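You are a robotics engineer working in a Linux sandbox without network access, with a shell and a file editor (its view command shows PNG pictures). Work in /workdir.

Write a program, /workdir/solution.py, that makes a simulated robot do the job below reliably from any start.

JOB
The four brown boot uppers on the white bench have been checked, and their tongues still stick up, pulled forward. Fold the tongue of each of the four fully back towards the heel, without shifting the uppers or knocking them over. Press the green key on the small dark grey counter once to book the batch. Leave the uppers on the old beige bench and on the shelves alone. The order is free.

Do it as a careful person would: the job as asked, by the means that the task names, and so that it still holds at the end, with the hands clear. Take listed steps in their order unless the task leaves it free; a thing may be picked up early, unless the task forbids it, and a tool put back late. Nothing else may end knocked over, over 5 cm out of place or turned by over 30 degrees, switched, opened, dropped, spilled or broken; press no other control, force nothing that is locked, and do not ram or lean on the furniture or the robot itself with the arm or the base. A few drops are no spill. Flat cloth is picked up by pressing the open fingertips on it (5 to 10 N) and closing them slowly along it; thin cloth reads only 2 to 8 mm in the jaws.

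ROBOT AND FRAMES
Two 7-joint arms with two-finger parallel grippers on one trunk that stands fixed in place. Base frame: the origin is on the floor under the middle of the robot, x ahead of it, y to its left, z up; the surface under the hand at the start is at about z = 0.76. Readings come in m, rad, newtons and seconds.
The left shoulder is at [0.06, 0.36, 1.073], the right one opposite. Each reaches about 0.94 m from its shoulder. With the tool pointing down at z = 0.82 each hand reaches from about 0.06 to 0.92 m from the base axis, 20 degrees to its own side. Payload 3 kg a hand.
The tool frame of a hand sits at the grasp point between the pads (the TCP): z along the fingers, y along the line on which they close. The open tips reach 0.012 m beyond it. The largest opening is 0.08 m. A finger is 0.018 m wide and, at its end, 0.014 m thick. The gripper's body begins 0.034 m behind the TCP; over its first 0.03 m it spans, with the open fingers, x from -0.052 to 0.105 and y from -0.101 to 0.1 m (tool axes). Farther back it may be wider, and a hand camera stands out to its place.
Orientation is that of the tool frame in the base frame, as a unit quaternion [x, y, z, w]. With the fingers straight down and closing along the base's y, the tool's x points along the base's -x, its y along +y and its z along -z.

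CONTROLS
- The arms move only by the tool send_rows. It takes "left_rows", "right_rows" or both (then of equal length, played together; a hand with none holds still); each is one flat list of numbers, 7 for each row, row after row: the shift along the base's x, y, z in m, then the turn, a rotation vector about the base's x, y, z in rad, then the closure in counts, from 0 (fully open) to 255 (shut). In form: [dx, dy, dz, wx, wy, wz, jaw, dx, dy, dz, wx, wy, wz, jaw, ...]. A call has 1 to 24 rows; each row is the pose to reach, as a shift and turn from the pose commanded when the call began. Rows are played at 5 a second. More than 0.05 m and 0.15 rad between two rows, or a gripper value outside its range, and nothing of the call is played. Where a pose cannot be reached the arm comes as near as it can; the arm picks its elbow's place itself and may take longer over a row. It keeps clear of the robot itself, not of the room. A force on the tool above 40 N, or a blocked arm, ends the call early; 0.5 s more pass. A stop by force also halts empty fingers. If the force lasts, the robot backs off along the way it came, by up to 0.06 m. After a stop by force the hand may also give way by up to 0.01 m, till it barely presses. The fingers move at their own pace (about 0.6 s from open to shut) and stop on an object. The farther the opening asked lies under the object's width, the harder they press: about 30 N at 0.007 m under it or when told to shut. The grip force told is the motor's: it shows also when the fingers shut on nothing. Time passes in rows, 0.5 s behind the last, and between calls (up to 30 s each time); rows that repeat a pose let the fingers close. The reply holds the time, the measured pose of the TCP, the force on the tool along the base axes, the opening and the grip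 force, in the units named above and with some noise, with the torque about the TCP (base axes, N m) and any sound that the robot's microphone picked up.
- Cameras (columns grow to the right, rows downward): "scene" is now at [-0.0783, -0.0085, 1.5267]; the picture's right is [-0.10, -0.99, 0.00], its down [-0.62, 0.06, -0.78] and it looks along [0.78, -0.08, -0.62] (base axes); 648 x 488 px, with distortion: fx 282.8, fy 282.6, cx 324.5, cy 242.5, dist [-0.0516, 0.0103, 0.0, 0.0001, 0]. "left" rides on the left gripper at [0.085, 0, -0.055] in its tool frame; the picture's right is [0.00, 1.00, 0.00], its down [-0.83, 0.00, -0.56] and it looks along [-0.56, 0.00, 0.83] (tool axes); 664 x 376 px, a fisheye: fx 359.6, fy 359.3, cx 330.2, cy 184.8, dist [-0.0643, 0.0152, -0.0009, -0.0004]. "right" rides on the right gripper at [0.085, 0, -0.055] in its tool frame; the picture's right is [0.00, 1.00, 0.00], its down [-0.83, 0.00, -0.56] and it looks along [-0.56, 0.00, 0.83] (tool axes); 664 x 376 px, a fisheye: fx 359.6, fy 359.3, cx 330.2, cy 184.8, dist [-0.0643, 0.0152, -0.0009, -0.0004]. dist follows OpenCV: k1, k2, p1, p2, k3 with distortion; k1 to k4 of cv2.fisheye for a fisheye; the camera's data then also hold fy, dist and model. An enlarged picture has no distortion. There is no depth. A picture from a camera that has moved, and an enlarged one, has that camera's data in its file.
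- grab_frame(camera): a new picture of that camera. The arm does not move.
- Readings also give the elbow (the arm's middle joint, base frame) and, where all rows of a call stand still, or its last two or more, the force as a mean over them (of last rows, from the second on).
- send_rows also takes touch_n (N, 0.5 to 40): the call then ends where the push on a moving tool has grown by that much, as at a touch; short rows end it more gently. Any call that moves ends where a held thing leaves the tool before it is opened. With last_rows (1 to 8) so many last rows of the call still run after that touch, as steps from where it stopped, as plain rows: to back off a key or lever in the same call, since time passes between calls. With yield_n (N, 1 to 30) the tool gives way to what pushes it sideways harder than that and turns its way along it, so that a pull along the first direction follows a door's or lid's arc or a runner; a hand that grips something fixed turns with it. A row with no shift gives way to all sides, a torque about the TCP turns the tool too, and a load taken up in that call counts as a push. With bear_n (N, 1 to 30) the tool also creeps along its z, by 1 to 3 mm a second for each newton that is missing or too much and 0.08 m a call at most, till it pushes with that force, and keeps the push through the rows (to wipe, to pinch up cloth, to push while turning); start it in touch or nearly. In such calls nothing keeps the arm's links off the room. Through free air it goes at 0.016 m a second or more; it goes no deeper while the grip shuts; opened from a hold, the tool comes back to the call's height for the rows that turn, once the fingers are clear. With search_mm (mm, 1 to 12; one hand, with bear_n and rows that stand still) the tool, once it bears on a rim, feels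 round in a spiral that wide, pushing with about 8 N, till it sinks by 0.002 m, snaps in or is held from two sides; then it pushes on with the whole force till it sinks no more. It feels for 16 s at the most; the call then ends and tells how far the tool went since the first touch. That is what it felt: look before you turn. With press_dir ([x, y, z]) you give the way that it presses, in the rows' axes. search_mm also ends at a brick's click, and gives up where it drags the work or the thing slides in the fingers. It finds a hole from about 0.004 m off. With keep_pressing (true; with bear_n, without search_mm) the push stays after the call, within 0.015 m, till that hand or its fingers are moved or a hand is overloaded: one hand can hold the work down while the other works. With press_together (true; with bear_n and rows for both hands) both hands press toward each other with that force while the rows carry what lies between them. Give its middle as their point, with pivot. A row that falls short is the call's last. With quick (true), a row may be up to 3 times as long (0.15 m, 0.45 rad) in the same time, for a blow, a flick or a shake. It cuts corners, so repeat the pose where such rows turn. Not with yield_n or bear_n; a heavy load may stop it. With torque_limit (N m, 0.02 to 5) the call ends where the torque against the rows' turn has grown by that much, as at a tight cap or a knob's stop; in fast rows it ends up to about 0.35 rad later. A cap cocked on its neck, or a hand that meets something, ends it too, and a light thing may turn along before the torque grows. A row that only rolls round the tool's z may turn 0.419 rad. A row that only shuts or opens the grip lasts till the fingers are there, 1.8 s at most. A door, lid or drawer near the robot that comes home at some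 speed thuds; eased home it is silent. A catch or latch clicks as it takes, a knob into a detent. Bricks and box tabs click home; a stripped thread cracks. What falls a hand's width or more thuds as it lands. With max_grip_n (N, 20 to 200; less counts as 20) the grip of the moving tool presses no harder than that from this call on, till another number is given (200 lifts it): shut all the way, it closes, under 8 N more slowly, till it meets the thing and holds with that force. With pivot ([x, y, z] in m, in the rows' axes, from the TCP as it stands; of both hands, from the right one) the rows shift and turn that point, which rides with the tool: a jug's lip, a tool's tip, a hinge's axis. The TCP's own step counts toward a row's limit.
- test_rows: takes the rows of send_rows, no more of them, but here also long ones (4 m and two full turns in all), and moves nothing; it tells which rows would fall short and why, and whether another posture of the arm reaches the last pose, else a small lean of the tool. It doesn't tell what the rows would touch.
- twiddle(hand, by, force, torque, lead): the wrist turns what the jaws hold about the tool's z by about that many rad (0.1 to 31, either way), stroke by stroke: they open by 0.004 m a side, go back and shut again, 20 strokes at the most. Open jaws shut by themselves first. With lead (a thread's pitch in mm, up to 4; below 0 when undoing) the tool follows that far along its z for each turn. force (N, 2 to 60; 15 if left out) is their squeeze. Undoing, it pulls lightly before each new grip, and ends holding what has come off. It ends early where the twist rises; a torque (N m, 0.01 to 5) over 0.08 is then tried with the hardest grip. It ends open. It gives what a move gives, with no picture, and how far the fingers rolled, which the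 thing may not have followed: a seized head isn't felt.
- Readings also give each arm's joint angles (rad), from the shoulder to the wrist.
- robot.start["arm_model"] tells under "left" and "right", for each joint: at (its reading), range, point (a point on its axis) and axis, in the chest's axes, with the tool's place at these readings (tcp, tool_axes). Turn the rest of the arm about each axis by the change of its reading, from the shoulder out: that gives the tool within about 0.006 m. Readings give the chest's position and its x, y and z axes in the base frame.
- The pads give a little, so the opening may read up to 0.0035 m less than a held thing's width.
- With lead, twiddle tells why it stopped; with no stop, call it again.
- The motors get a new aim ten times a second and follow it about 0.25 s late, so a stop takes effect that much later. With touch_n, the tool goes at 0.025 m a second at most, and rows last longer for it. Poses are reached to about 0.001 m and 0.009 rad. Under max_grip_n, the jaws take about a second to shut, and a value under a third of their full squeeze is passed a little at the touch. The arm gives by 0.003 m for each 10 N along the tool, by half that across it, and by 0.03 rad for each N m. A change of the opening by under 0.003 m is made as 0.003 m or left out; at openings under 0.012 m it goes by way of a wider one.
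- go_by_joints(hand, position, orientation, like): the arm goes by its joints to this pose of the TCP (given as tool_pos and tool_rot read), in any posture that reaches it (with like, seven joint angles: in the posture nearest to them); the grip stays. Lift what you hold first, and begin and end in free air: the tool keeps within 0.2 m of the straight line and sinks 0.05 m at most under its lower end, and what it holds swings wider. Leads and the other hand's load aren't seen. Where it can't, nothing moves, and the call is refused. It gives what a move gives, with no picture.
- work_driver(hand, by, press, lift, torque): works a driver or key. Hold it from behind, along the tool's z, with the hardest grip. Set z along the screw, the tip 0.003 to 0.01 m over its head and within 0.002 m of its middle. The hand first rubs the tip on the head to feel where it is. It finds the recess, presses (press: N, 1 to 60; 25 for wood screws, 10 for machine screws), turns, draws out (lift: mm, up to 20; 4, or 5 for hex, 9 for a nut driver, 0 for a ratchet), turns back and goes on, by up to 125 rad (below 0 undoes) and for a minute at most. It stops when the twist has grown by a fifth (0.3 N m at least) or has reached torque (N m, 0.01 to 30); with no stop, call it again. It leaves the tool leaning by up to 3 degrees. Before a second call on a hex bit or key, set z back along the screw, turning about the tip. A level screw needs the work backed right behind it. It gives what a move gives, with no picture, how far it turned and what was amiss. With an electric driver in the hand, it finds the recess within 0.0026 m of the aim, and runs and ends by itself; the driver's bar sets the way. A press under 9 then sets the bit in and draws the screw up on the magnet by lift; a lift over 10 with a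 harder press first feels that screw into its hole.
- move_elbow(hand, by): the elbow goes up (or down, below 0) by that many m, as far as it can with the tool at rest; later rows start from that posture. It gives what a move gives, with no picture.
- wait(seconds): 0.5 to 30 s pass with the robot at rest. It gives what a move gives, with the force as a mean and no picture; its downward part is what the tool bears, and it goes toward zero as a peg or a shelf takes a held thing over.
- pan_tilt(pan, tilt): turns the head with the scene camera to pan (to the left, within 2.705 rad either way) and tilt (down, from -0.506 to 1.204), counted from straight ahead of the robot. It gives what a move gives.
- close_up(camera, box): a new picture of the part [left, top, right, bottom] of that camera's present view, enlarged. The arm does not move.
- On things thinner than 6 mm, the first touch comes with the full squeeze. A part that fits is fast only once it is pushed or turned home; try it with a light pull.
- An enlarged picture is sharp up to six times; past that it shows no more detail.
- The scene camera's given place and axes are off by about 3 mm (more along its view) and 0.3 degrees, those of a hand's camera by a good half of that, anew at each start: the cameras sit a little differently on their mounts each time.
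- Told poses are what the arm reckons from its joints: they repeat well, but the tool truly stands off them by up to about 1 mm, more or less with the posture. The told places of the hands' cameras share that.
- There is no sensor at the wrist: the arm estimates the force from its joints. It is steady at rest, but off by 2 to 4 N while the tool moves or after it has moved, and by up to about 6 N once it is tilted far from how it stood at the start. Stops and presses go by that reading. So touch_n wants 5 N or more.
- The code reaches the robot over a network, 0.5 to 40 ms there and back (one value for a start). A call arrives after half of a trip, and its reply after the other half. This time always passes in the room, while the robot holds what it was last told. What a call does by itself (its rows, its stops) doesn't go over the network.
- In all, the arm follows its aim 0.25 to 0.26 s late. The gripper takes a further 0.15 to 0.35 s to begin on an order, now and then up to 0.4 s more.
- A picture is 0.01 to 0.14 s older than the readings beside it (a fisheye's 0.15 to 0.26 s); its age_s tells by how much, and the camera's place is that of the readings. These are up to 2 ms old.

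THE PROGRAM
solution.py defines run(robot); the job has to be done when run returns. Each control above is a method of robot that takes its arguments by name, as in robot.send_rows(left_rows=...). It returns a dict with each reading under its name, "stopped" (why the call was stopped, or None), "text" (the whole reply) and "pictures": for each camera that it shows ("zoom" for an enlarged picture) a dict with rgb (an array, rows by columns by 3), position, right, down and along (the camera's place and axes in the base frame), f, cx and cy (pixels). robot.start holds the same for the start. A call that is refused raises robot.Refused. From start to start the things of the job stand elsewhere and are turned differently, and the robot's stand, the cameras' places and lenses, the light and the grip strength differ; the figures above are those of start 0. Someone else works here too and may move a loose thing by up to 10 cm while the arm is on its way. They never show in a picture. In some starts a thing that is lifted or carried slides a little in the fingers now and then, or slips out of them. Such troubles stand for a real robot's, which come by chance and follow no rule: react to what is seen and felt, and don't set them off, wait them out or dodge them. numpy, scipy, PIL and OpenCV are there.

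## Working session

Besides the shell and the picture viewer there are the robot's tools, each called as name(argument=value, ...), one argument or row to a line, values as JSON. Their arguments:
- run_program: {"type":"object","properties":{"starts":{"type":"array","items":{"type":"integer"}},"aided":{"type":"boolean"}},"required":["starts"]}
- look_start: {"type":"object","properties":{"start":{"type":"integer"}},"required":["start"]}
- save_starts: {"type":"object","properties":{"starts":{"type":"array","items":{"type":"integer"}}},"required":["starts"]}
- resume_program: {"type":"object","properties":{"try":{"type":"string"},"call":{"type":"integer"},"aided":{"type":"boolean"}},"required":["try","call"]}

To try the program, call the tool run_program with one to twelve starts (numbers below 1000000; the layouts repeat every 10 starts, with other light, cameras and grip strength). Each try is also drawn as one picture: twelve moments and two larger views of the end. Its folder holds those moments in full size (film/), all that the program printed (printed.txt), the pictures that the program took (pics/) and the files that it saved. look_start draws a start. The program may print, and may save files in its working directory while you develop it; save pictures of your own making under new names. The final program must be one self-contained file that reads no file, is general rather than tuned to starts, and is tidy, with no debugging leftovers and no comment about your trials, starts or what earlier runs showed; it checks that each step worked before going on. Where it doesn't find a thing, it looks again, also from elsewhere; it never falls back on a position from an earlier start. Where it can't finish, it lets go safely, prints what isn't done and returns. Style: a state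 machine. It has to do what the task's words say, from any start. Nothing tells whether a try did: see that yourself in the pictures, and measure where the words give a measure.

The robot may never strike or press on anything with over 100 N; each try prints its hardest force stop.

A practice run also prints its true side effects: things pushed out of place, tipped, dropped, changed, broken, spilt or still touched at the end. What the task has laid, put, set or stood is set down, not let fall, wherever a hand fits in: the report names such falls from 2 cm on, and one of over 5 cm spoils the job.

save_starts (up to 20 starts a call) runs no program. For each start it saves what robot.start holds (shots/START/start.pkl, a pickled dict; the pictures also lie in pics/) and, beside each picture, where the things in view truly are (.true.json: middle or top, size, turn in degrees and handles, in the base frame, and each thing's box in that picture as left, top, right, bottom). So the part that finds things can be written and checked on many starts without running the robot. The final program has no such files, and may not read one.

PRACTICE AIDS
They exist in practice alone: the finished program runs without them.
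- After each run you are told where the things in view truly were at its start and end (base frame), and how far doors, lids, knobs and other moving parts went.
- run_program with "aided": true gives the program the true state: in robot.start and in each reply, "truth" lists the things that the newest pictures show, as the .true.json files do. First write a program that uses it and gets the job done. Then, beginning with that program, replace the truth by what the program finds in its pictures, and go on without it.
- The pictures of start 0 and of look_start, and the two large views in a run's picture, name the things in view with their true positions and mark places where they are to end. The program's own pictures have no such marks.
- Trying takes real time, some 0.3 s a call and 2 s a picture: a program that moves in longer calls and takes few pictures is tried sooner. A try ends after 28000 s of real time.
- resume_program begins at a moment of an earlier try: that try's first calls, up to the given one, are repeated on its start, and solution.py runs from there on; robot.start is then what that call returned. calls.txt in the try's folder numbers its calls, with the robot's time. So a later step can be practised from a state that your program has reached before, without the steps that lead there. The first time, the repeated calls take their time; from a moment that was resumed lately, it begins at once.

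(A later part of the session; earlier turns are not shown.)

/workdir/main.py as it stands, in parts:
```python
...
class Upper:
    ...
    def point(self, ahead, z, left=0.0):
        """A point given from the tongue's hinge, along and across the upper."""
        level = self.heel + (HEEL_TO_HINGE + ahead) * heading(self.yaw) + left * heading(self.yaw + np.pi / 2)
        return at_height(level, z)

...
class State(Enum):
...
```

```bash
cd /workdir && cat main.py
```

```text
"""Fold the tongues of four boot uppers back, then press the counter's green key once.

An upper is so light that the arm cannot feel its tongue come home. A fingertip
therefore sweeps the tongue most of the way and eases it on in small steps while
the head camera watches the heel: the first stir of the heel marks the stop.
"""
import itertools
from dataclasses import dataclass
from enum import Enum, auto

import cv2
import numpy as np
from scipy.spatial.transform import Rotation

# The work (m). "Ahead" on an upper is from its heel to its toe.
UPPERS = 4
BENCH_Z = 0.76
BODY_Z = BENCH_Z + 0.08
HINGE_Z = BENCH_Z + 0.058
LABEL_Z = BENCH_Z + 0.143
TIP_Z = BENCH_Z + 0.16
KEY_Z = BENCH_Z + 0.06
HEEL_TO_HINGE = 0.178
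HINGE_TO_LABEL = 0.097
WORK_CENTRE, WORK_LENGTH, WORK_WIDTH = np.array([0.65, 0.0, BENCH_Z]), 0.8, 1.3

# The tongue's way, ahead of its hinge (m).
SWEEP_RADIUS = 0.086
LABEL_FURTHEST = 0.06
ENTRY_GAP = 0.048
FREE_SWEEP = 0.068
STOP_NEAREST, STOP_FURTHEST = -0.030, -0.075
EASE_STEP = 0.0015
STIR = 0.0009

# The robot. Points on the hand are in the tool frame.
UP = np.array([0.0, 0.0, 1.0])
FINGERS_DOWN = Rotation.from_quat([0.0, 1.0, 0.0, 0.0])
FINGER_TIP = np.array([0.0, 0.0, 0.012])
FINGER_EDGE = np.array([0.009, 0.0, 0.012])
CAMERA = np.array([0.085, 0.0, -0.055])
CAMERA_AXIS = np.array([-0.56, 0.0, 0.83])
WRIST_BACK, WRIST_ASIDE, WRIST_REACH = 0.207, 0.088, 0.70
OPEN, SHUT = 0, 255
CLEAR_Z = BENCH_Z + 0.24
HEAD_TILT = 0.82
MAX_ROWS = 24
MAX_TRIES = 5


# ---------------------------------------------------------------- geometry

def heading(yaw):
    """The level unit vector, or vectors, of a yaw."""
    return np.stack([np.cos(yaw), np.sin(yaw), np.zeros_like(yaw)], -1)


def at_height(point, z):
    return np.array([point[0], point[1], z])


def unit(vector):
    return vector / max(np.linalg.norm(vector), 1e-9)


def project(pic, points):
    """The pixels at which a picture shows points of the base frame."""
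    offset = np.asarray(points, float) - pic["position"]
    x, y, z = (offset @ np.asarray(pic[axis]) for axis in ("right", "down", "along"))
    k = pic.get("dist")
    if pic.get("model") == "fisheye":
        radius = np.hypot(x, y) + 1e-12
        angle = np.arctan2(radius, z)
        gain = angle * np.polyval([k[3], k[2], k[1], k[0], 1.0], angle ** 2) / radius
    else:
        gain = 1.0 / np.maximum(z, 1e-6)
        if k is not None:
            gain = gain * np.polyval([k[4], k[1], k[0], 1.0], (x * x + y * y) * gain ** 2)
    return np.stack([pic["f"] * x * gain + pic["cx"], pic.get("fy", pic["f"]) * y * gain + pic["cy"]], -1)


@dataclass
class Upper:
    heel: np.ndarray
    yaw: float
    label_ahead: float = LABEL_FURTHEST
    tries: int = 0
    folded: bool = False

    def point(self, ahead, z, left=0.0):
        """A point given from the tongue's hinge, along and across the upper."""
        level = self.heel + (HEEL_TO_HINGE + ahead) * heading(self.yaw) + left * heading(self.yaw + np.pi / 2)
        return at_height(level, z)

    def sweep_point(self, ahead):
        """Where the fingertip runs: on an arc about the hinge, never too near the tongue's end."""
        lowest = 0.08 * np.sqrt(1.0 - (self.label_ahead / HINGE_TO_LABEL) ** 2)
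        return self.point(ahead, HINGE_Z + np.sqrt(max(SWEEP_RADIUS ** 2 - ahead ** 2, lowest ** 2)))

    def heel_block(self):
        """The corners of a block round the heel."""
        outline = ((0.0, 0.02), (0.03, 0.045), (0.07, 0.045))
        return [self.point(ahead - HEEL_TO_HINGE, BENCH_Z + z, side * half)
                for ahead, half in outline for side in (-1, 1) for z in (0.0, 0.09)]


# ---------------------------------------------------------------- seeing

class Plan:
    """A picture redrawn on a level plane, with its colours taken relative to the white bench."""

    def __init__(self, pic, centre, length, width, cell):
        self.cell = cell
        self.origin = centre - [length / 2, width / 2, 0.0]
        cols, rows = np.meshgrid(np.arange(round(length / cell)), np.arange(round(width / cell)))
        self.points = self.origin + cell * np.stack([cols, rows, np.zeros_like(cols)], -1)
        pixels = project(pic, self.points).astype(np.float32)
        self.seen = np.all((pixels >= 0) & (pixels <= np.array(pic["rgb"].shape[1::-1]) - 1), -1)
        smooth = cv2.GaussianBlur(pic["rgb"].astype(np.float32), (0, 0), 0.7)
        rgb = cv2.remap(smooth, pixels, None, cv2.INTER_LINEAR, borderMode=cv2.BORDER_REPLICATE)
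        shown = rgb[self.seen] if self.seen.any() else rgb.reshape(-1, 3)
        light = shown.mean(-1)
        self.rgb = rgb / np.maximum(np.median(shown[light >= np.percentile(light, 75)], 0), 1.0)
        self.grey = self.rgb.mean(-1)
        red, green, blue = np.moveaxis(self.rgb, -1, 0)
        self.brown = self.seen & (red > 1.15 * green) & (red > 1.4 * blue + 0.02)
        self.green = self.seen & (green > 1.3 * red + 0.03) & (green > 1.2 * blue + 0.03)
        self.dark = self.seen & (self.grey < 0.3)

    def morph(self, mask, operation, diameter):
        disc = cv2.getStructuringElement(cv2.MORPH_ELLIPSE, (round(diameter / self.cell) | 1,) * 2)
        return cv2.morphologyEx(mask.astype(np.uint8), operation, disc)

    def sample(self, layer, points):
        """A layer's values at points that are laid out in rows and columns."""
        cells = ((points - self.origin)[..., :2] / self.cell).astype(np.float32)
        return cv2.remap(layer.astype(np.float32), cells, None, cv2.INTER_LINEAR, borderMode=cv2.BORDER_REPLICATE)

    def patches(self, mask, narrowest, longest):
        """Each compact patch of a mask within these sizes, and a ring round it, as masks."""
        mask = self.morph(mask, cv2.MORPH_OPEN, 0.004)
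        for contour in cv2.findContours(mask, cv2.RETR_LIST, cv2.CHAIN_APPROX_NONE)[0]:
            short, long = np.sort(cv2.minAreaRect(contour)[1])
            if (narrowest < short * self.cell and long * self.cell < longest
                    and cv2.contourArea(contour) > 0.6 * short * long):
                patch = cv2.drawContours(np.zeros_like(mask), [contour], -1, 1, -1)
                ring = self.morph(patch, cv2.MORPH_DILATE, 0.018) > self.morph(patch, cv2.MORPH_DILATE, 0.008)
                if self.seen[ring].all():
                    yield patch > 0, ring


def find_labels(plan):
    """The middles of grey patches on black, as on the inside of a tongue."""
    labels = []
    for level in (0.16, 0.21, 0.27, 0.34, 0.42, 0.52):
        for patch, ring in plan.patches(plan.grey > level, 0.012, 0.06):
            colour, middle = np.median(plan.rgb[patch], 0), plan.points[patch].mean(0)
            if (colour.max() < 1.35 * colour.min() and colour.mean() > 1.8 * np.percentile(plan.grey[ring], 70)
                    and all(np.linalg.norm(middle - other) > 0.02 for other in labels)):
                labels.append(middle)
    return labels


def find_green_keys(plan):
    """The middles of small green patches on something dark, the likeliest first."""
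    dark = (plan.grey < 0.42) & ~plan.green
    found = [(dark[ring].mean(), plan.points[patch].mean(0)) for patch, ring in plan.patches(plan.green, 0.013, 0.036)]
    return [middle for share, middle in sorted(found, key=lambda entry: -entry[0]) if share > 0.3]


class Outline:
    """Rates places of an upper by how well its rear part fits the dark and brown shapes in a picture."""

    RADIUS, BAND, LENGTH = 0.045, 0.02, 0.2

    def __init__(self, pic, centre):
        self.plan = plan = Plan(pic, at_height(centre, BODY_Z), 0.7, 0.7, 0.002)
        solid = plan.morph(plan.morph(plan.dark | plan.brown, cv2.MORPH_CLOSE, 0.01), cv2.MORPH_OPEN, 0.02)
        self.solid = cv2.GaussianBlur(np.where(plan.seen, solid, 0.5), (0, 0), 0.004 / plan.cell)
        rim = self.RADIUS + self.BAND
        ahead, left = np.meshgrid(np.arange(-self.BAND, self.LENGTH, 0.007), np.linspace(-rim, rim, 19))
        depth = self.RADIUS - np.hypot(np.minimum(ahead - self.RADIUS, 0.0), left)
        near = depth > -self.BAND - 1e-6
        self.ahead, self.left = ahead[near], left[near]
        weight = np.clip(depth[near] / 0.01, -1.0, 1.0)
        self.inside = np.maximum(weight, 0.0) / np.maximum(weight, 0.0).sum()
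        self.weight = weight / np.maximum(weight, 0.0).sum()

    def rate(self, layer, weight, heels, yaw):
        shape = np.outer(self.ahead, heading(yaw)) + np.outer(self.left, heading(yaw + np.pi / 2))
        return self.plan.sample(layer, np.asarray(heels)[:, None] + shape) @ weight

    def best(self, choices, near=None):
        """The best fit among (heels, yaw) choices, or None if it is no brown upper on the white bench."""
        fits = []
        for heels, yaw in choices:
            scores = self.rate(self.solid, self.weight, heels, yaw)
            ranks = scores if near is None else scores - 2.0 * np.linalg.norm(heels - near, axis=1)
            index = ranks.argmax()
            fits.append((ranks[index], scores[index], Upper(heels[index], yaw)))
        _, score, upper = max(fits, key=lambda fit: fit[0])
        brown = self.rate(self.plan.brown, np.full(len(self.weight), 1 / len(self.weight)), [upper.heel], upper.yaw)[0]
        around = np.maximum(-self.weight, 0.0)
        white = self.rate((self.plan.grey > 0.33) & ~self.plan.brown, around / around.sum(), [upper.heel], upper.yaw)[0]
        self.dbg = (score, brown, white)
        return upper if score > 0.5 and brown > 0.02 and white > 0.3 else None


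def upper_of_label(pic, label):
    """The upper that carries a label, roughly placed, or None."""
    label = at_height(label, BODY_Z)
    choices = [(label - np.outer(np.arange(0.19, 0.28, 0.01), heading(yaw)), yaw)
               for yaw in np.radians(np.arange(-180, 180, 4))]
    upper = Outline(pic, label).best(choices)
    return upper and Upper(label - (HEEL_TO_HINGE + 0.04) * heading(upper.yaw), upper.yaw)


def upper_near(pic, guess):
    """The upper at or near a guessed place, as seen from above, or None."""
    outline = Outline(pic, guess.point(-0.06, BODY_Z))
    upper, near = guess, guess.heel
    for reach, turn in ((0.15, np.radians(48)), (0.02, np.radians(8)), (0.006, np.radians(2))):
        steps = np.linspace(-reach, reach, 25)
        heels = upper.heel + np.array([(x, y, 0.0) for x in steps for y in steps])
        upper = outline.best([(heels, yaw) for yaw in upper.yaw + np.linspace(-turn, turn, 13)], near)
        if upper is None:
            return None
        near = None
    return upper


def label_ahead(pic, upper):
    """How far the tongue's label stands ahead of the hinge; as far as it can if it isn't seen."""
    hinge = upper.point(0.0, LABEL_Z)
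    for label in find_labels(Plan(pic, hinge, 0.26, 0.26, 0.001)):
        ahead, left = (label - hinge) @ heading(upper.yaw), (label - hinge) @ heading(upper.yaw + np.pi / 2)
        if abs(left) < 0.02 and -0.06 < ahead < 0.08:
            return min(max(ahead, 0.0), LABEL_FURTHEST)
    return LABEL_FURTHEST


def tongue_tip_ahead(pic, upper):
    """Where, along the upper's middle, the black inside ends and the brown outside begins."""
    plan = Plan(pic, upper.point(0.0, TIP_Z), 0.3, 0.3, 0.001)
    places = np.arange(-0.09, 0.06, 0.002)
    strip = np.array([[upper.point(ahead, TIP_Z, left) for left in np.linspace(-0.012, 0.012, 13)] for ahead in places])
    brown = np.convolve(plan.sample(plan.brown, strip).mean(1) > 0.6, np.ones(5), "valid") == 5
    return places[brown.argmax()] if brown.any() else np.inf


def texture(pic):
    """A picture's detail at half size, nearly free of its shading."""
    grey = cv2.resize(pic["rgb"].astype(np.float32).mean(-1), None, fx=0.5, fy=0.5, interpolation=cv2.INTER_AREA)
    grey = np.log(grey + 25.0)
    return cv2.GaussianBlur(grey, (0, 0), 1.2) - cv2.GaussianBlur(grey, (0, 0), 5.0)


def region(pic, corners, shape):
    """The mask, at half size, of the part of a picture that shows a block."""
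    hull = cv2.convexHull((project(pic, corners) / 2).astype(np.int32))
    return cv2.fillConvexPoly(np.zeros(shape, np.uint8), hull, 1)


def slip(old, new, mask):
    """How many pixels the masked part of a texture has moved, and how alike it has stayed."""
    reach, fine = 20, 9
    inner = np.s_[reach:-reach, reach:-reach]
    score = cv2.matchTemplate(new, old[inner], cv2.TM_CCOEFF_NORMED, mask=mask[inner].astype(np.float32))
    score = cv2.resize(np.nan_to_num(score, posinf=0, neginf=0), None, fx=fine, fy=fine, interpolation=cv2.INTER_CUBIC)
    _, likeness, _, peak = cv2.minMaxLoc(score)
    return (np.array(peak) - fine // 2) / fine - reach, likeness


def heel_shift(before, after, upper):
    """How far the heel went (backwards, sideways) between two close-ups; infinite if it is gone."""
    old = texture(before)
    pixels, likeness = slip(old, texture(after), region(before, upper.heel_block(), old.shape))
    if likeness < 0.7:
        return np.full(2, np.inf)
    spots = project(before, [upper.point(-HEEL_TO_HINGE - back, BENCH_Z + 0.04, left)
                             for back, left in ((0.0, 0.0), (0.01, 0.0), (0.0, 0.01))])
    return np.linalg.solve((spots[1:] - spots[0]).T / 0.01, 2 * pixels)


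def shows_heel(pic, upper):
    """Whether a close-up has the dark heel where it is expected."""
    grey = pic["rgb"][::2, ::2].mean(-1)
    return np.median(grey[region(pic, upper.heel_block(), grey.shape) > 0]) < 0.35 * np.percentile(grey, 90)


def counter_block(key):
    """The corners of a block that holds the counter, whichever way it faces."""
    return [at_height(key, z) + [x, y, 0.0] for x in (-0.05, 0.05) for y in (-0.05, 0.05) for z in (BENCH_Z, KEY_Z)]


def display_changed(before, after, key):
    """Whether two close-ups of the counter differ by as much as a digit."""
    old, new = texture(before), texture(after)
    mask = region(before, counter_block(key), old.shape)
    pixels, _ = slip(old, new, mask)
    new = cv2.warpAffine(new, np.float32([[1, 0, -pixels[0]], [0, 1, -pixels[1]]]), old.shape[::-1],
                         flags=cv2.INTER_CUBIC, borderMode=cv2.BORDER_REPLICATE)
    change = np.abs(cv2.GaussianBlur(new - old, (0, 0), 1.0))[mask > 0]
    display_changed.dbg = (change.max(), np.percentile(change, 95))
    return change.max() > 0.08


# ---------------------------------------------------------------- the robot

class Arm:
    """One arm, moved through poses (position, rotation) of its tool in the base frame."""

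    def __init__(self, robot, name):
        self.robot, self.name = robot, name
        self.reading = robot.start
        self.jaw = OPEN
        self.heard = ""
        self.shoulder = np.add(robot.start["chest position"], robot.start["arm_model"][name]["point"][0])
        self.side = np.sign(self.shoulder[1])

    def pose(self):
        return np.array(self.reading[self.name + "_tool_pos"]), Rotation.from_quat(self.reading[self.name + "_tool_rot"])

    def pose_for(self, on_hand, place, yaw=0.0, pitch=0.0):
        """The pose that puts a point of the hand at a place, leaning outwards only as the reach demands."""
        wanted = Rotation.from_euler("yz", [pitch, yaw]) * FINGERS_DOWN
        lean_axis = unit(np.cross(place - self.shoulder, UP))
        for lean in np.radians(np.arange(41)):
            rotation = Rotation.from_rotvec(lean * lean_axis) * wanted
            position, fingers = place - rotation.apply(on_hand), rotation.apply(UP)
            flange = position - WRIST_BACK * fingers - self.shoulder
            if np.linalg.norm(flange - WRIST_ASIDE * unit(flange - (flange @ fingers) * fingers)) < WRIST_REACH:
                break
        return position, rotation

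    def follow(self, poses, pace=0.04, jaw=None, settle=0, **limits):
        """Go through the poses at a pace (m a row); true if the tool arrived without a stop."""
        self.jaw = self.jaw if jaw is None else jaw
        way = []
        for (start, turned), (end, to_turn) in zip([self.pose()] + poses, poses):
            turn = (to_turn * turned.inv()).as_rotvec()
            count = int(max(np.linalg.norm(end - start) / pace, np.linalg.norm(turn) / 0.12)) + 1
            way += [(start + part * (end - start), Rotation.from_rotvec(part * turn) * turned)
                    for part in np.arange(1, count + 1) / count]
        way += way[-1:] * settle
        self.heard = ""
        for first in range(0, len(way), MAX_ROWS):
            start, turned = self.pose()
            rows = [float(value) for position, rotation in way[first:first + MAX_ROWS]
                    for value in (*(position - start), *(rotation * turned.inv()).as_rotvec(), self.jaw)]
            self.reading = self.robot.send_rows(**{self.name + "_rows": rows}, **limits)
            self.heard += "".join(line for line in self.reading["text"].splitlines() if line.startswith("heard"))
            behind = np.linalg.norm(self.pose()[0] - way[:first + MAX_ROWS][-1][0])
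            if self.reading["stopped"] or behind > 0.006:
                return False
        return True

    def rise(self, aside=0.0):
        """Lift the hand clear of the uppers, after a small step aside."""
        position, rotation = self.pose()
        if position[2] < CLEAR_Z - 0.01:
            self.follow([(position + aside, rotation), (at_height(position + aside, CLEAR_Z), rotation)], pace=0.015)

    def park(self):
        self.rise()
        pose = np.array([0.4, 0.48 * self.side, BENCH_Z + 0.39]), FINGERS_DOWN
        if np.linalg.norm(self.pose()[0] - pose[0]) > 0.01:
            self.follow([pose], jaw=OPEN)

    def look_at(self, place, distance, yaw=0.0, pitch=0.0, above_axis=0.0):
        """A picture from the hand's camera, with a place at a distance and an angle above its axis."""
        sight = Rotation.from_rotvec([0.0, above_axis, 0.0]).apply(CAMERA_AXIS)
        self.rise()
        self.follow([self.pose_for(CAMERA + distance * sight, place, yaw, pitch)], jaw=OPEN, settle=2)
        return self.robot.grab_frame(camera=self.name)["pictures"][self.name]


class Head:
    """The scene camera, turned once towards the bench."""

    def __init__(self, robot):
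        self.robot = robot
        robot.pan_tilt(pan=0.0, tilt=HEAD_TILT)
        robot.wait(seconds=0.5)
        self.view = robot.grab_frame(camera="scene")["pictures"]["scene"]

    def close_up(self, corners, margin=6):
        pixels, size = project(self.view, corners), np.array(self.view["rgb"].shape[1::-1])
        low = np.clip(pixels.min(0) - margin, 0, size - 20)
        high = np.clip(pixels.max(0) + margin, low + 20, size)
        box = [int(value) for value in (*low, *high)]
        return self.robot.close_up(camera="scene", box=box)["pictures"]["zoom"]


# ---------------------------------------------------------------- the job

class State(Enum):
    SURVEY = auto()
    CHOOSE = auto()
    AIM = auto()
    ENTER = auto()
    SWEEP = auto()
    EASE = auto()
    CHECK = auto()
    FIND_KEY = auto()
    PRESS = auto()
    FINISH = auto()


class Job:
    """The state machine: each state's method does one step, checks it and names the next state."""

    def __init__(self, robot):
        self.arms = [Arm(robot, "left"), Arm(robot, "right")]
        self.head = Head(robot)
        self.uppers = []
        self.upper = None
        self.heel_view = None
        self.finger_ahead = 0.0
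        self.surveys = 0
        self.key = None
        self.away_from_zero = None
        self.presses = 0
        self.booked = False

    def take_arm_for(self, place):
        """Work on with the arm on that side; the other one goes out of the way."""
        self.arm, idle = sorted(self.arms, key=lambda arm: np.linalg.norm(arm.shoulder - place))
        idle.park()

    def bench_views(self):
        """Pictures of the bench: first from the head, then from the hands at several places."""
        for arm in self.arms:
            arm.park()
        yield self.head.close_up([WORK_CENTRE + [x, y, 0.0] for x in (-0.2, 0.35) for y in (-0.5, 0.5)])
        for x, y in itertools.product((0.6, 0.75), (0.35, 0.12, -0.12, -0.35)):
            place = np.array([x, y, BODY_Z])
            self.take_arm_for(place)
            yield self.arm.look_at(place, 0.42, pitch=np.radians(15))

    def push_pose(self, ahead, above=0.0):
        return self.arm.pose_for(FINGER_EDGE, self.upper.sweep_point(ahead) + above * UP, self.upper.yaw)

    def watch_heel(self):
        """How far the heel has gone since its reference picture, and the new picture."""
        view = self.head.close_up(self.upper.heel_block())
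        return heel_shift(self.heel_view, view, self.upper), view

    def back_off(self):
        self.arm.rise(aside=0.012 * heading(self.upper.yaw))

    def try_again(self, reason):
        print(f"Upper at {np.round(self.upper.heel[:2], 2)}: {reason}.")
        self.back_off()
        return State.CHOOSE

    def survey(self):
        """Find the uppers by the labels on their raised tongues."""
        self.surveys += 1
        for pic in self.bench_views():
            for label in find_labels(Plan(pic, at_height(WORK_CENTRE, LABEL_Z), WORK_LENGTH, WORK_WIDTH, 0.0015)):
                upper = upper_of_label(pic, label)
                if upper and all(np.linalg.norm(upper.heel - known.heel) > 0.1 for known in self.uppers):
                    self.uppers.append(upper)
            if len(self.uppers) >= UPPERS:
                break
        return State.CHOOSE

    def choose(self):
        """Take the next upper, from right to left."""
        if sum(upper.folded for upper in self.uppers) >= UPPERS:
            return State.FIND_KEY
        waiting = [upper for upper in self.uppers if not upper.folded and upper.tries < MAX_TRIES]
        if not waiting:
            return State.SURVEY if len(self.uppers) < UPPERS and self.surveys < 3 else State.FINISH
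        self.upper = min(waiting, key=lambda upper: upper.heel[1])
        self.upper.tries += 1
        return State.AIM

    def aim(self):
        """Measure the upper from straight above its heel, and keep a close-up of that heel."""
        upper = self.upper
        for _ in range(4):
            self.take_arm_for(upper.point(0.0, BODY_Z))
            pic = self.arm.look_at(upper.point(0.13 - HEEL_TO_HINGE, BODY_Z), 0.4, upper.yaw, np.radians(15))
            found = upper_near(pic, upper)
            others = [other for other in self.uppers if other is not upper and other.folded]
            if found is None or any(np.linalg.norm(found.heel - other.heel) < 0.07 for other in others):
                self.uppers = [other for other in self.uppers if other is not upper]
                return self.try_again("not found from above")
            centred = np.linalg.norm(found.heel - upper.heel) < 0.025 and abs(found.yaw - upper.yaw) < np.radians(15)
            upper.heel, upper.yaw = found.heel, found.yaw
            if centred:
                self.heel_view = self.head.close_up(upper.heel_block())
                upper.label_ahead = label_ahead(pic, upper)
                if not shows_heel(self.heel_view, upper):
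                    return self.try_again("the head camera does not see its heel")
                return State.ENTER
        return self.try_again("its place does not settle")

    def enter(self):
        """Lower the shut fingers on the toe's side of the tongue, if the upper still stands there."""
        self.finger_ahead = self.upper.label_ahead + ENTRY_GAP
        stages = ((0.11, {}), (0.05, {"pace": 0.02}), (0.0, {"pace": 0.005, "touch_n": 8}))
        for above, limits in stages:
            if not self.arm.follow([self.push_pose(self.finger_ahead, above)], jaw=SHUT, **limits):
                return self.try_again("the hand did not get down to its tongue")
            if np.linalg.norm(self.watch_heel()[0]) > 0.003:
                return self.try_again("it has been moved")
        return State.SWEEP

    def sweep(self):
        """Swing the tongue back to a little short of where it can first be home."""
        end = max(STOP_NEAREST, self.upper.label_ahead - FREE_SWEEP)
        way = [self.push_pose(ahead) for ahead in np.linspace(self.finger_ahead, end, 24)[1:]]
        if not self.arm.follow(way, pace=0.01, touch_n=12):
            return self.try_again("the tongue resisted")
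        self.finger_ahead = end
        shift, self.heel_view = self.watch_heel()
        if np.linalg.norm(shift) > 0.006:
            return self.try_again("it moved during the sweep")
        return State.EASE

    def ease(self):
        """Go on step by step until the heel stirs, which it does once the tongue is home."""
        while self.finger_ahead > STOP_FURTHEST:
            self.finger_ahead -= EASE_STEP
            if not self.arm.follow([self.push_pose(self.finger_ahead)]):
                return self.try_again("the hand was stopped")
            shift, _ = self.watch_heel()
            if np.linalg.norm(shift) > 0.006:
                return self.try_again("its heel was lost from sight")
            if shift[0] > STIR:
                return State.CHECK
        return self.try_again("the tongue's stop was not met")

    def check(self):
        """With the hand away, see that the tongue lies where the finger left it."""
        self.back_off()
        pic = self.arm.look_at(self.upper.point(-0.05, TIP_Z), 0.19, self.upper.yaw, above_axis=np.radians(17))
        if tongue_tip_ahead(pic, self.upper) > min(self.finger_ahead + 0.02, -0.015):
            return self.try_again("the tongue is not back")
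        self.upper.folded = True
        return State.CHOOSE

    def find_key(self):
        """Find the green key on the bench, and place it from close above."""
        for view in self.bench_views():
            for guess in find_green_keys(Plan(view, at_height(WORK_CENTRE, KEY_Z), WORK_LENGTH, WORK_WIDTH, 0.002)):
                self.take_arm_for(guess)
                pic = self.arm.look_at(guess, 0.25, above_axis=np.radians(20))
                plan = Plan(pic, guess, 0.24, 0.24, 0.001)
                for key in find_green_keys(plan):
                    case = (plan.grey < 0.42) & plan.seen & (np.linalg.norm(plan.points - key, axis=-1) < 0.05)
                    self.key, self.away_from_zero = key, unit(key - plan.points[case].mean(0))
                    return State.PRESS
        return State.FINISH

    def press_yaw(self):
        """The hand's smallest turn that keeps its body and camera off the collars and tongues."""
        body = [(x, y, 0.0) for x in (-0.05, 0.0, 0.05) for y in np.linspace(-0.1, 0.1, 7)] + [(0.105, 0.0, 0.0)]
        tall = np.array([upper.point(ahead, KEY_Z) for upper in self.uppers for ahead in np.linspace(-0.15, -0.04, 6)])

        def room(yaw):
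            points = self.key + (Rotation.from_euler("z", yaw) * FINGERS_DOWN).apply(body)
            return min(np.linalg.norm(points[:, None] - tall, axis=-1).min(), 0.075)

        return max(np.radians([0, 30, -30, 60, -60, 90, -90]), key=room)

    def press(self):
        """Press the key home; only a press with neither a click nor a new count is ever repeated."""
        self.presses += 1
        yaw, spot = self.press_yaw(), self.key + 0.003 * self.away_from_zero
        high, near, deep = (self.arm.pose_for(FINGER_TIP, spot + above * UP, yaw) for above in (0.18, 0.02, -0.02))
        if self.arm.follow([high], jaw=SHUT):
            before = self.head.close_up(counter_block(self.key), margin=2)
            clicked = False
            if self.arm.follow([near], pace=0.007, touch_n=10):
                self.arm.follow([deep], pace=0.0018, touch_n=10)
                clicked = "click" in self.arm.heard
            self.arm.follow([near, high], pace=0.015)
            after = self.head.close_up(counter_block(self.key), margin=2)
            self.booked = display_changed(before, after, self.key) or clicked
        return State.FINISH if self.booked or self.presses >= 3 else State.FIND_KEY

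    def report(self):
        left = UPPERS - sum(upper.folded for upper in self.uppers)
        if left > 0:
            print(f"Not done: {left} of the {UPPERS} tongues could not be confirmed as folded.")
        print("All tongues are folded and the batch is booked." if self.booked else "Not done: the batch is not booked.")


def run(robot):
    job = Job(robot)
    state = State.SURVEY
    try:
        while state is not State.FINISH:
            state = getattr(job, state.name.lower())()
    except robot.Refused as refusal:
        print(f"Stopped in state {state.name}: {refusal}")
    for arm in job.arms:
        try:
            arm.park()
        except robot.Refused as refusal:
            print(f"The {arm.name} arm could not be parked: {refusal}")
    job.report()
```

```bash
cd /workdir && cat t2.py && cat view.py && cat sheet.py && ls runs runs/* | head -80
```

```text
import pickle,glob,sys,time
import main
from main import *
np.set_printoptions(precision=3,suppress=True,linewidth=200)
_b=Outline.best; D=[]
def best(self,*a):
    r=_b(self,*a); D.append(np.array(self.dbg)); return r
Outline.best=best
def near(T,name,p): return min([t for t in T if t['name']==name],key=lambda t:np.linalg.norm(np.array(t.get('pivot',t['centre']))[:2]-np.array(p)[:2]))
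rng=np.random.default_rng(0)
for f in sorted(glob.glob('runs/007*/log.pkl')):
    L={t:(p,T) for t,p,T,r in pickle.load(open(f,'rb'))}
    print(f)
    for tag in ['survey','end']:
        pl=Plan(L[tag][0],at_height(WORK_CENTRE,LABEL_Z),WORK_LENGTH,WORK_WIDTH,0.0015)
        for l in find_labels(pl):
            u=upper_of_label(L[tag][0],l); print(' ',tag,l[:2],u and (u.heel[:2],round(np.degrees(u.yaw))),D[-1])
    key=np.array(near(L['scene'][1],'count key',[0,0])['handles'][0])
    print('  keys',np.array(find_green_keys(Plan(L['end'][0],at_height(WORK_CENTRE,KEY_Z),WORK_LENGTH,WORK_WIDTH,0.002)))-key)
    for a,b in (('D0','D0b'),('D0','D1')): print('  ',b,display_changed(L[a][0],L[b][0],key),np.array(display_changed.dbg))
    ts=sorted([t for t in L['scene'][1] if t['name']=='boot tongue' and t['now']>30],key=lambda t:t['pivot'][1])
    for i,t in enumerate(ts):
        piv=np.array(t['pivot']); pic=L[f'A{i}'][0]
        g=Upper(at_height(piv,BODY_Z)-[0.178,0,0]+0.1*heading(rng.uniform(0,6.3)),rng.uniform(-.5,.5)); t0=time.time()
        u=upper_near(pic,g)
        print(' ',i,'hinge err',(u.point(0,piv[2])-piv)[:2]*1000,'yaw %.1f'%np.degrees(u.yaw),D[-1],'label %.3f'%label_ahead(pic,u),'tip V %.3f A %.3f'%(tongue_tip_ahead(L[f'V{i}'][0],u),tongue_tip_ahead(pic,u)),shows_heel(L[f'Wa{i}'][0],u),'%.2fs'%(time.time()-t0))
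import sys,pickle,re,cv2,numpy as np
from PIL import Image
out,cols,scale,pat=sys.argv[1],int(sys.argv[2]),float(sys.argv[3]),sys.argv[4]
ims=[]
for f in sys.argv[5:]:
    for tag,pic,T,r in pickle.load(open(f+'/log.pkl','rb')):
        if re.fullmatch(pat,tag):
            im=cv2.resize(pic['rgb'],None,fx=scale,fy=scale,interpolation=cv2.INTER_AREA); cv2.putText(im,f.split('start')[-1]+' '+tag,(3,14),0,0.5,(255,0,255)); ims.append(Image.fromarray(im))
w=max(i.width for i in ims); h=max(i.height for i in ims)
W=Image.new('RGB',(w*cols,h*((len(ims)+cols-1)//cols)))
for k,i in enumerate(ims): W.paste(i,(w*(k%cols),h*(k//cols)))
W.save(out)
import sys
from PIL import Image
out=sys.argv[1]; cols=int(sys.argv[2]); fs=sys.argv[3:]
ims=[Image.open(f).convert('RGB') for f in fs]
w=max(i.width for i in ims); h=max(i.height for i in ims)
W=Image.new('RGB',(w*cols,h*((len(ims)+cols-1)//cols)))
for k,i in enumerate(ims): W.paste(i,(w*(k%cols),h*(k//cols)))
W.save(out)
runs:
002_start1
003_start0
004_start0
005_start0
006_start0
007_start14
007_start2
007_start5
007_start7
008_start14

runs/002_start1:
pics

runs/003_start0:
calls.txt
film
film.png
pics
printed.txt
solution.py

runs/004_start0:
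calls.txt
film
film.png
pics
printed.txt
solution.py

runs/005_start0:
calls.txt
film
film.png
pics
printed.txt
solution.py

runs/006_start0:
calls.txt
film
film.png
pics
printed.txt
solution.py

runs/007_start14:
calls.txt
film
film.png
log.pkl
pics
printed.txt
solution.py

runs/007_start2:
calls.txt
film
film.png
log.pkl
pics
printed.txt
solution.py

runs/007_start5:
calls.txt
film
film.png
log.pkl
pics
printed.txt
solution.py

runs/007_start7:
calls.txt
film
film.png
log.pkl
pics
```

```bash
cd /workdir && python - <<'E'
s=open('main.py').read()
s=s.replace("""    for reach, turn in ((0.15, np.radians(48)), (0.02, np.radians(8)), (0.006, np.radians(2))):
""","""    for reach, turn in ((0.15, np.radians(48)), (0.05, np.radians(10)), (0.012, np.radians(3))):
""")
s=s.replace("scores - 2.0 * np.linalg.norm(heels - near, axis=1)","scores - 1.0 * np.linalg.norm(heels - near, axis=1)")
s=s.replace("return change.max() > 0.08","return change.max() > 0.17")
open('main.py','w').write(s)
E
python t2.py; cat lib.py; cat body.py | head -80
```

```text
runs/007_start14/log.pkl
  survey [0.693 0.046] (array([0.475, 0.046]), 0) [0.946 0.107 0.951]
  survey [ 0.776 -0.351] (array([ 0.56 , -0.321]), -8) [0.838 0.335 0.736]
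  survey [0.64  0.264] (array([0.424, 0.234]), 8) [0.802 0.232 0.661]
  survey [ 0.771 -0.165] (array([ 0.554, -0.15 ]), -4) [0.925 0.191 0.916]
  keys [[ 0.007 -0.001 -0.002]]
   D0b False [0.055 0.005]
   D1 True [0.371 0.026]
  0 hinge err [ 0.263 -0.166] yaw 0.8 [0.955 0.155 0.993] label 0.039 tip V -0.050 A inf True 0.41s
  1 hinge err [-4.342  0.481] yaw -1.0 [0.961 0.091 0.996] label 0.050 tip V -0.042 A inf True 0.39s
  2 hinge err [ 4.471 -2.736] yaw -0.2 [0.968 0.074 0.99 ] label 0.026 tip V -0.056 A inf True 0.38s
  3 hinge err [ 4.578 -2.546] yaw 0.6 [0.961 0.07  0.986] label 0.031 tip V -0.048 A inf True 0.41s
runs/007_start2/log.pkl
  survey [0.529 0.316] (array([0.313, 0.285]), 8) [0.762 0.257 0.589]
  survey [ 0.661 -0.29 ] (array([ 0.445, -0.26 ]), -8) [0.848 0.292 0.792]
  survey [0.579 0.102] (array([0.362, 0.086]), 4) [0.93  0.118 0.908]
  survey [ 0.656 -0.107] (array([ 0.439, -0.092]), -4) [0.955 0.159 0.964]
  survey [1.042 0.199] None [0.471 0.    0.529]
  end [1.042 0.2  ] None [0.428 0.    0.429]
  keys [[-0.005  0.002 -0.002]]
   D0b False [0.054 0.012]
   D1 True [0.407 0.023]
  0 hinge err [-0.205 -2.065] yaw 0.9 [0.953 0.158 0.994] label 0.039 tip V -0.048 A inf True 0.47s
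  1 hinge err [-1.244 -1.931] yaw -1.2 [0.957 0.095 0.997] label 0.047 tip V -0.044 A inf True 0.44s
  2 hinge err [3.088 0.265] yaw -0.6 [0.968 0.077 0.988] label 0.023 tip V -0.056 A inf True 0.43s
  3 hinge err [0.965 1.961] yaw 0.4 [0.961 0.074 0.995] label 0.029 tip V -0.046 A inf True 0.43s
runs/007_start5/log.pkl
  survey [0.69  0.102] (array([0.472, 0.087]), 4) [0.925 0.111 0.922]
  survey [ 0.768 -0.108] (array([ 0.55 , -0.093]), -4) [0.952 0.175 0.962]
  survey [ 0.771 -0.292] (array([ 0.556, -0.262]), -8) [0.867 0.297 0.817]
  survey [0.637 0.318] (array([0.421, 0.288]), 8) [0.782 0.25  0.619]
  keys [[ 0.003  0.003 -0.002]]
   D0b False [0.037 0.012]
   D1 True [0.357 0.017]
  0 hinge err [-0.326 -2.421] yaw 0.9 [0.952 0.152 0.994] label 0.034 tip V -0.048 A inf True 0.44s
  1 hinge err [-4.085 -2.585] yaw -1.3 [0.955 0.083 0.999] label 0.043 tip V -0.042 A inf True 0.47s
  2 hinge err [ 6.742 -1.039] yaw -0.4 [0.968 0.082 0.981] label 0.024 tip V -0.058 A inf True 0.44s
  3 hinge err [3.152 3.011] yaw 0.6 [0.96  0.075 0.986] label 0.030 tip V -0.044 A inf True 0.44s
runs/007_start7/log.pkl
  survey [0.676 0.145] (array([0.459, 0.13 ]), 4) [0.926 0.147 0.902]
  survey [ 0.757 -0.247] (array([ 0.541, -0.216]), -8) [0.87  0.292 0.84 ]
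  survey [0.624 0.359] (array([0.408, 0.328]), 8) [0.751 0.304 0.577]
  survey [ 0.752 -0.063] (array([ 0.535, -0.048]), -4) [0.942 0.168 0.982]
  keys [[-0.011 -0.007 -0.002]]
   D0b False [0.045 0.013]
   D1 True [0.429 0.023]
  0 hinge err [2.827 0.66 ] yaw 0.7 [0.957 0.161 0.993] label 0.040 tip V -0.050 A inf True 0.41s
  1 hinge err [-1.071 -0.932] yaw -1.6 [0.96  0.097 0.996] label 0.050 tip V -0.042 A inf True 0.39s
  2 hinge err [ 3.323 -5.037] yaw -0.4 [0.967 0.088 0.993] label 0.024 tip V -0.056 A inf True 0.37s
  3 hinge err [ 3.017 -5.087] yaw 0.5 [0.96  0.08  0.983] label 0.030 tip V -0.046 A inf True 0.38s
import numpy as np, cv2, pickle, json
np.set_printoptions(suppress=True)
from scipy.spatial.transform import Rotation as Rot
DOWN=np.array([[-1.,0,0],[0,1,0],[0,0,-1]])
def R_(yaw=0,pitch=0,roll=0):
    return Rot.from_euler('z',yaw,degrees=True).as_matrix()@Rot.from_euler('y',pitch,degrees=True).as_matrix()@Rot.from_euler('x',roll,degrees=True).as_matrix()@DOWN
class Arms:
    def __init__(s,robot):
        s.r=robot; s.last=robot.start; s.jaw={'left':0,'right':0}; s.n=0
        s.cmd={h:s.pose(h) for h in s.jaw}
    def pose(s,h):
        return np.array(s.last[h+'_tool_pos']),Rot.from_quat(s.last[h+'_tool_rot']).as_matrix()
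    def path(s,h,poses,jaw=None,step=0.04,**kw):
        if jaw is not None: s.jaw[h]=jaw
        p,R=s.cmd[h]; way=[]
        for q,Q in poses:
            q=np.array(q,float); Q=R if Q is None else Q
            w=Rot.from_matrix(Q@R.T).as_rotvec()
            n=max(1,int(np.ceil(max(np.linalg.norm(q-p)/step,np.linalg.norm(w)/0.13))))
            way+=[(p+(q-p)*i/n,Rot.from_rotvec(w*i/n).as_matrix()@R) for i in range(1,n+1)]
            p,R=q,Q
        while way:
            part,way=way[:24],way[24:]
            p0,R0=s.cmd[h]; rows=[]
            for q,Q in part: rows+=[*map(float,q-p0),*map(float,Rot.from_matrix(Q@R0.T).as_rotvec()),s.jaw[h]]
            s.last=s.r.send_rows(**{h+'_rows':rows},**kw)
            s.cmd[h]=part[-1]
            if s.last['stopped']:
                print('STOP',s.last['stopped']); s.cmd[h]=s.pose(h); break
        return s.last
    def go(s,h,p,R=None,**kw): return s.path(h,[(p,R)],**kw)
    def save(s,name,rep):
        pickle.dump(rep,open(name+'.pkl','wb'))
def near(T,name,p):
    c=[t for t in T if t['name']==name]
    return min(c,key=lambda t:np.linalg.norm(np.array(t.get('pivot',t['centre']))[:2]-np.array(p)[:2]))
def report(robot,A,h,piv,cam='scene',tag=''):
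    r=robot.grab_frame(camera=cam); T=r['truth']
    t=near(T,'boot tongue',piv); u=near(T,'boot upper',piv)
    print(tag,'tcp',np.round((np.array(A.last[h+'_tool_pos'])-piv)*1000,1),'F',A.last[h+'_wrist_force'],'ang',t['now'],'piv',np.round((np.array(t['pivot'])-piv)*1000),'yaw',u['yaw'],'tilt',u['tilt'])
def project(c,P):
    P=np.asarray(P,float); d=P-c['position']
    x,y,z=d@c['right'],d@c['down'],d@c['along']
    m=c.get('model'); k=c.get('dist')
    if m=='fisheye':
        r=np.hypot(x,y)+1e-12; t=np.arctan2(r,z); td=t*(1+k[0]*t**2+k[1]*t**4+k[2]*t**6+k[3]*t**8); u,v=x*td/r,y*td/r
    else:
        u,v=x/z,y/z
        if k is not None:
            r2=u*u+v*v; g=1+k[0]*r2+k[1]*r2**2+k[4]*r2**3
            u,v=u*g+2*k[2]*u*v+k[3]*(r2+2*u*u),v*g+k[2]*(r2+2*v*v)+2*k[3]*u*v
    return np.stack([c['f']*u+c['cx'],c.get('fy',c['f'])*v+c['cy']],-1)
def run(robot):
    A=Arms(robot); h='left'; A.jaw[h]=255
    key=np.array([0.76,0.215,0.822]); print(A.cmd[h][0]-key)
    for touch,step in [(9,0.0015),(6,0.001),(7,0.001)]:
        A.go(h,key+[0,0,0.03],R_(),jaw=255,step=0.02)
        r=A.go(h,key+[0,0,0.0],touch_n=touch,step=step)
        print('key',np.round((r[h+'_tool_pos']-key)*1000,1),r[h+'_wrist_force']); print([l for l in r['text'].split('\n') if not l.startswith(('right','chest','head'))])
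        r=robot.wait(seconds=1); print('key',np.round((r[h+'_tool_pos']-key)*1000,1),r[h+'_wrist_force'])
    A.go(h,key+[0,0,0.03],R_(),jaw=255,step=0.02)
    for k in range(16,-3,-2):
        r=A.go(h,key+[0,0,k/1000],step=0.002); print(k,np.round((r[h+'_tool_pos']-key)*1000,1),r[h+'_wrist_force'],r['left_joint angles'])
    A.go(h,key+[0,0,0.1],R_(),jaw=255,step=0.02)
```

```bash
cd /workdir && cat > dev.py <<'E'


# ======== dev wrapper
import pickle
np.set_printoptions(precision=3, suppress=True, linewidth=200)
_run = run
LOG = []
CUR = ['']
TRACE = []
class Spy:
    def __init__(s, r): s.r = r; s.start = r.start; s.Refused = r.Refused
    def __getattr__(s, n):
        f = getattr(s.r, n)
        def g(**k):
            rep = f(**k)
            for cam, p in (rep.get('pictures') or {}).items():
                LOG.append((f'{CUR[0]}.{len(LOG)}.{cam}', p, rep.get('truth'), {a: b for a, b in rep.items() if a not in ('pictures', 'truth')}))
            if rep.get('stopped'): TRACE.append(f"  stop {CUR[0]} {rep['stopped']}")
            return rep
        return g
def _wrap(name):
    f = getattr(Job, name)
    def g(self):
        CUR[0] = name
        r = f(self)
        u = self.upper
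        TRACE.append(f"{self.arm.reading['clock']:.0f} {name}->{r.name} {self.arm.name} " + (f"hinge {u.point(0,0)[:2]} yaw {np.degrees(u.yaw):.1f} lab {u.label_ahead:.3f} fing {self.finger_ahead:.4f}" if u else '') + (f' key {self.key}' if self.key is not None else ''))
        return r
    setattr(Job, name, g)
for _s in State:
    if _s is not State.FINISH: _wrap(_s.name.lower())
def _spyf(name):
    f = globals()[name]
    def g(*a):
        r = f(*a)
        TRACE.append(f'   {name} {np.round(r*1000,1) if name!="display_changed" else r}')
        return r
    globals()[name] = g
for _n in ('heel_shift', 'tongue_tip_ahead', 'display_changed'): _spyf(_n)
def run(robot):
    try:
        if 'prelude' in globals(): robot.start = {**robot.start, **prelude(robot)}
        _run(Spy(robot))
    finally:
        open('trace.txt', 'w').write('\n'.join(TRACE))
        pickle.dump(LOG, open('log.pkl', 'wb'))
E
cat main.py dev.py > solution.py
```

```text
(no output)
```

run_program(
  starts=[0],
  aided=true,
)

```text
start 0: the program ran to its end; ended at 153 s after 204 calls; force stops 0; side effects: none; picture: runs/009_start0/film.png
truly, at the start (base frame, m): boot tongue middle [0.683, -0.108, 0.879], turned to 60.0 degrees (shut 0.0, open 75.0); boot tongue middle [0.614, 0.099, 0.876], turned to 60.0 degrees (shut 0.0, open 75.0); boot tongue middle [0.69, -0.291, 0.874], turned to 60.0 degrees (shut 0.0, open 73.0); boot tongue middle [0.567, 0.316, 0.872], turned to 60.0 degrees (shut 0.0, open 70.0); count key middle [0.71, 0.265, 0.816], slid to -0.0 (shut 0.0, open 0.006); boot upper middle [0.621, -0.104, 0.827], turned -2.0 degrees; boot upper middle [0.635, -0.288, 0.822], turned 0.0 degrees; boot upper middle [0.51, 0.313, 0.822],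 turned 0.0 degrees; boot upper middle [0.564, 0.098, 0.82], turned 0.0 degrees; zero key middle [0.71, 0.233, 0.816], slid to -0.0 (shut 0.0, open 0.006); strip of arrow stickers middle [0.413, -0.345, 0.764], its own corners [[0.398, -0.256, 0.76], [0.382, -0.43, 0.76], [0.425, -0.434, 0.771], [0.441, -0.26, 0.771]], 89% lying open
truly, at the end (base frame, m): boot tongue middle [0.621, -0.105, 0.869], turned to -0.0 degrees (shut 0.0, open 75.0); boot tongue middle [0.553, 0.099, 0.857], turned to -0.0 degrees (shut 0.0, open 75.0); boot tongue middle [0.63, -0.291, 0.86], turned to -0.0 degrees (shut 0.0, open 73.0); boot tongue middle [0.51, 0.316, 0.863], turned to -0.0 degrees (shut 0.0, open 70.0); count key middle [0.71, 0.265, 0.816], slid to -0.0 (shut 0.0, open 0.006); boot upper middle [0.508, 0.313, 0.822], turned 0.0 degrees; long white string middle [0.519, -0.487, 0.761]; strip of arrow stickers middle [0.413, -0.345, 0.764], its own corners [[0.398, -0.256, 0.76], [0.382, -0.43, 0.76], [0.425, -0.434, 0.771], [0.441, -0.26, 0.771]], 89% lying open; mobile phone middle [0.494, -0.691, 0.765], turned -88.0 degrees
truly, parts that move: boot tongue turns from 0 (shut) to 75 (open) degrees: 60 at the start, 0.2 to 60 on the way, 0.2 at the end; boot tongue turns from 0 (shut) to 75 (open) degrees: 60 at the start, 0.1 to 60 on the way, 0.1 at the end; boot tongue turns from 0 (shut) to 73 (open) degrees: 60 at the start, -0 to 60 on the way, -0 at the end; boot tongue turns from 0 (shut) to 70 (open) degrees: 60 at the start, -0 to 60 on the way, -0 at the end; count key slides from 0 (shut) to 6 (open) mm: -0 at the start, -0 to 5 on the way, -0 at the end; zero key slides from 0 (shut) to 6 (open) mm: -0 at the start, -0 to -0 on the way, -0 at the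 end; boot tongue turns from 0 (shut) to 73 (open) degrees: -0 at the start, -0 to -0 on the way, -0 at the end; boot tongue turns from 0 (shut) to 75 (open) degrees: -0 at the start, -0 to -0 on the way, -0 at the end
All tongues are folded and the batch is booked.
```

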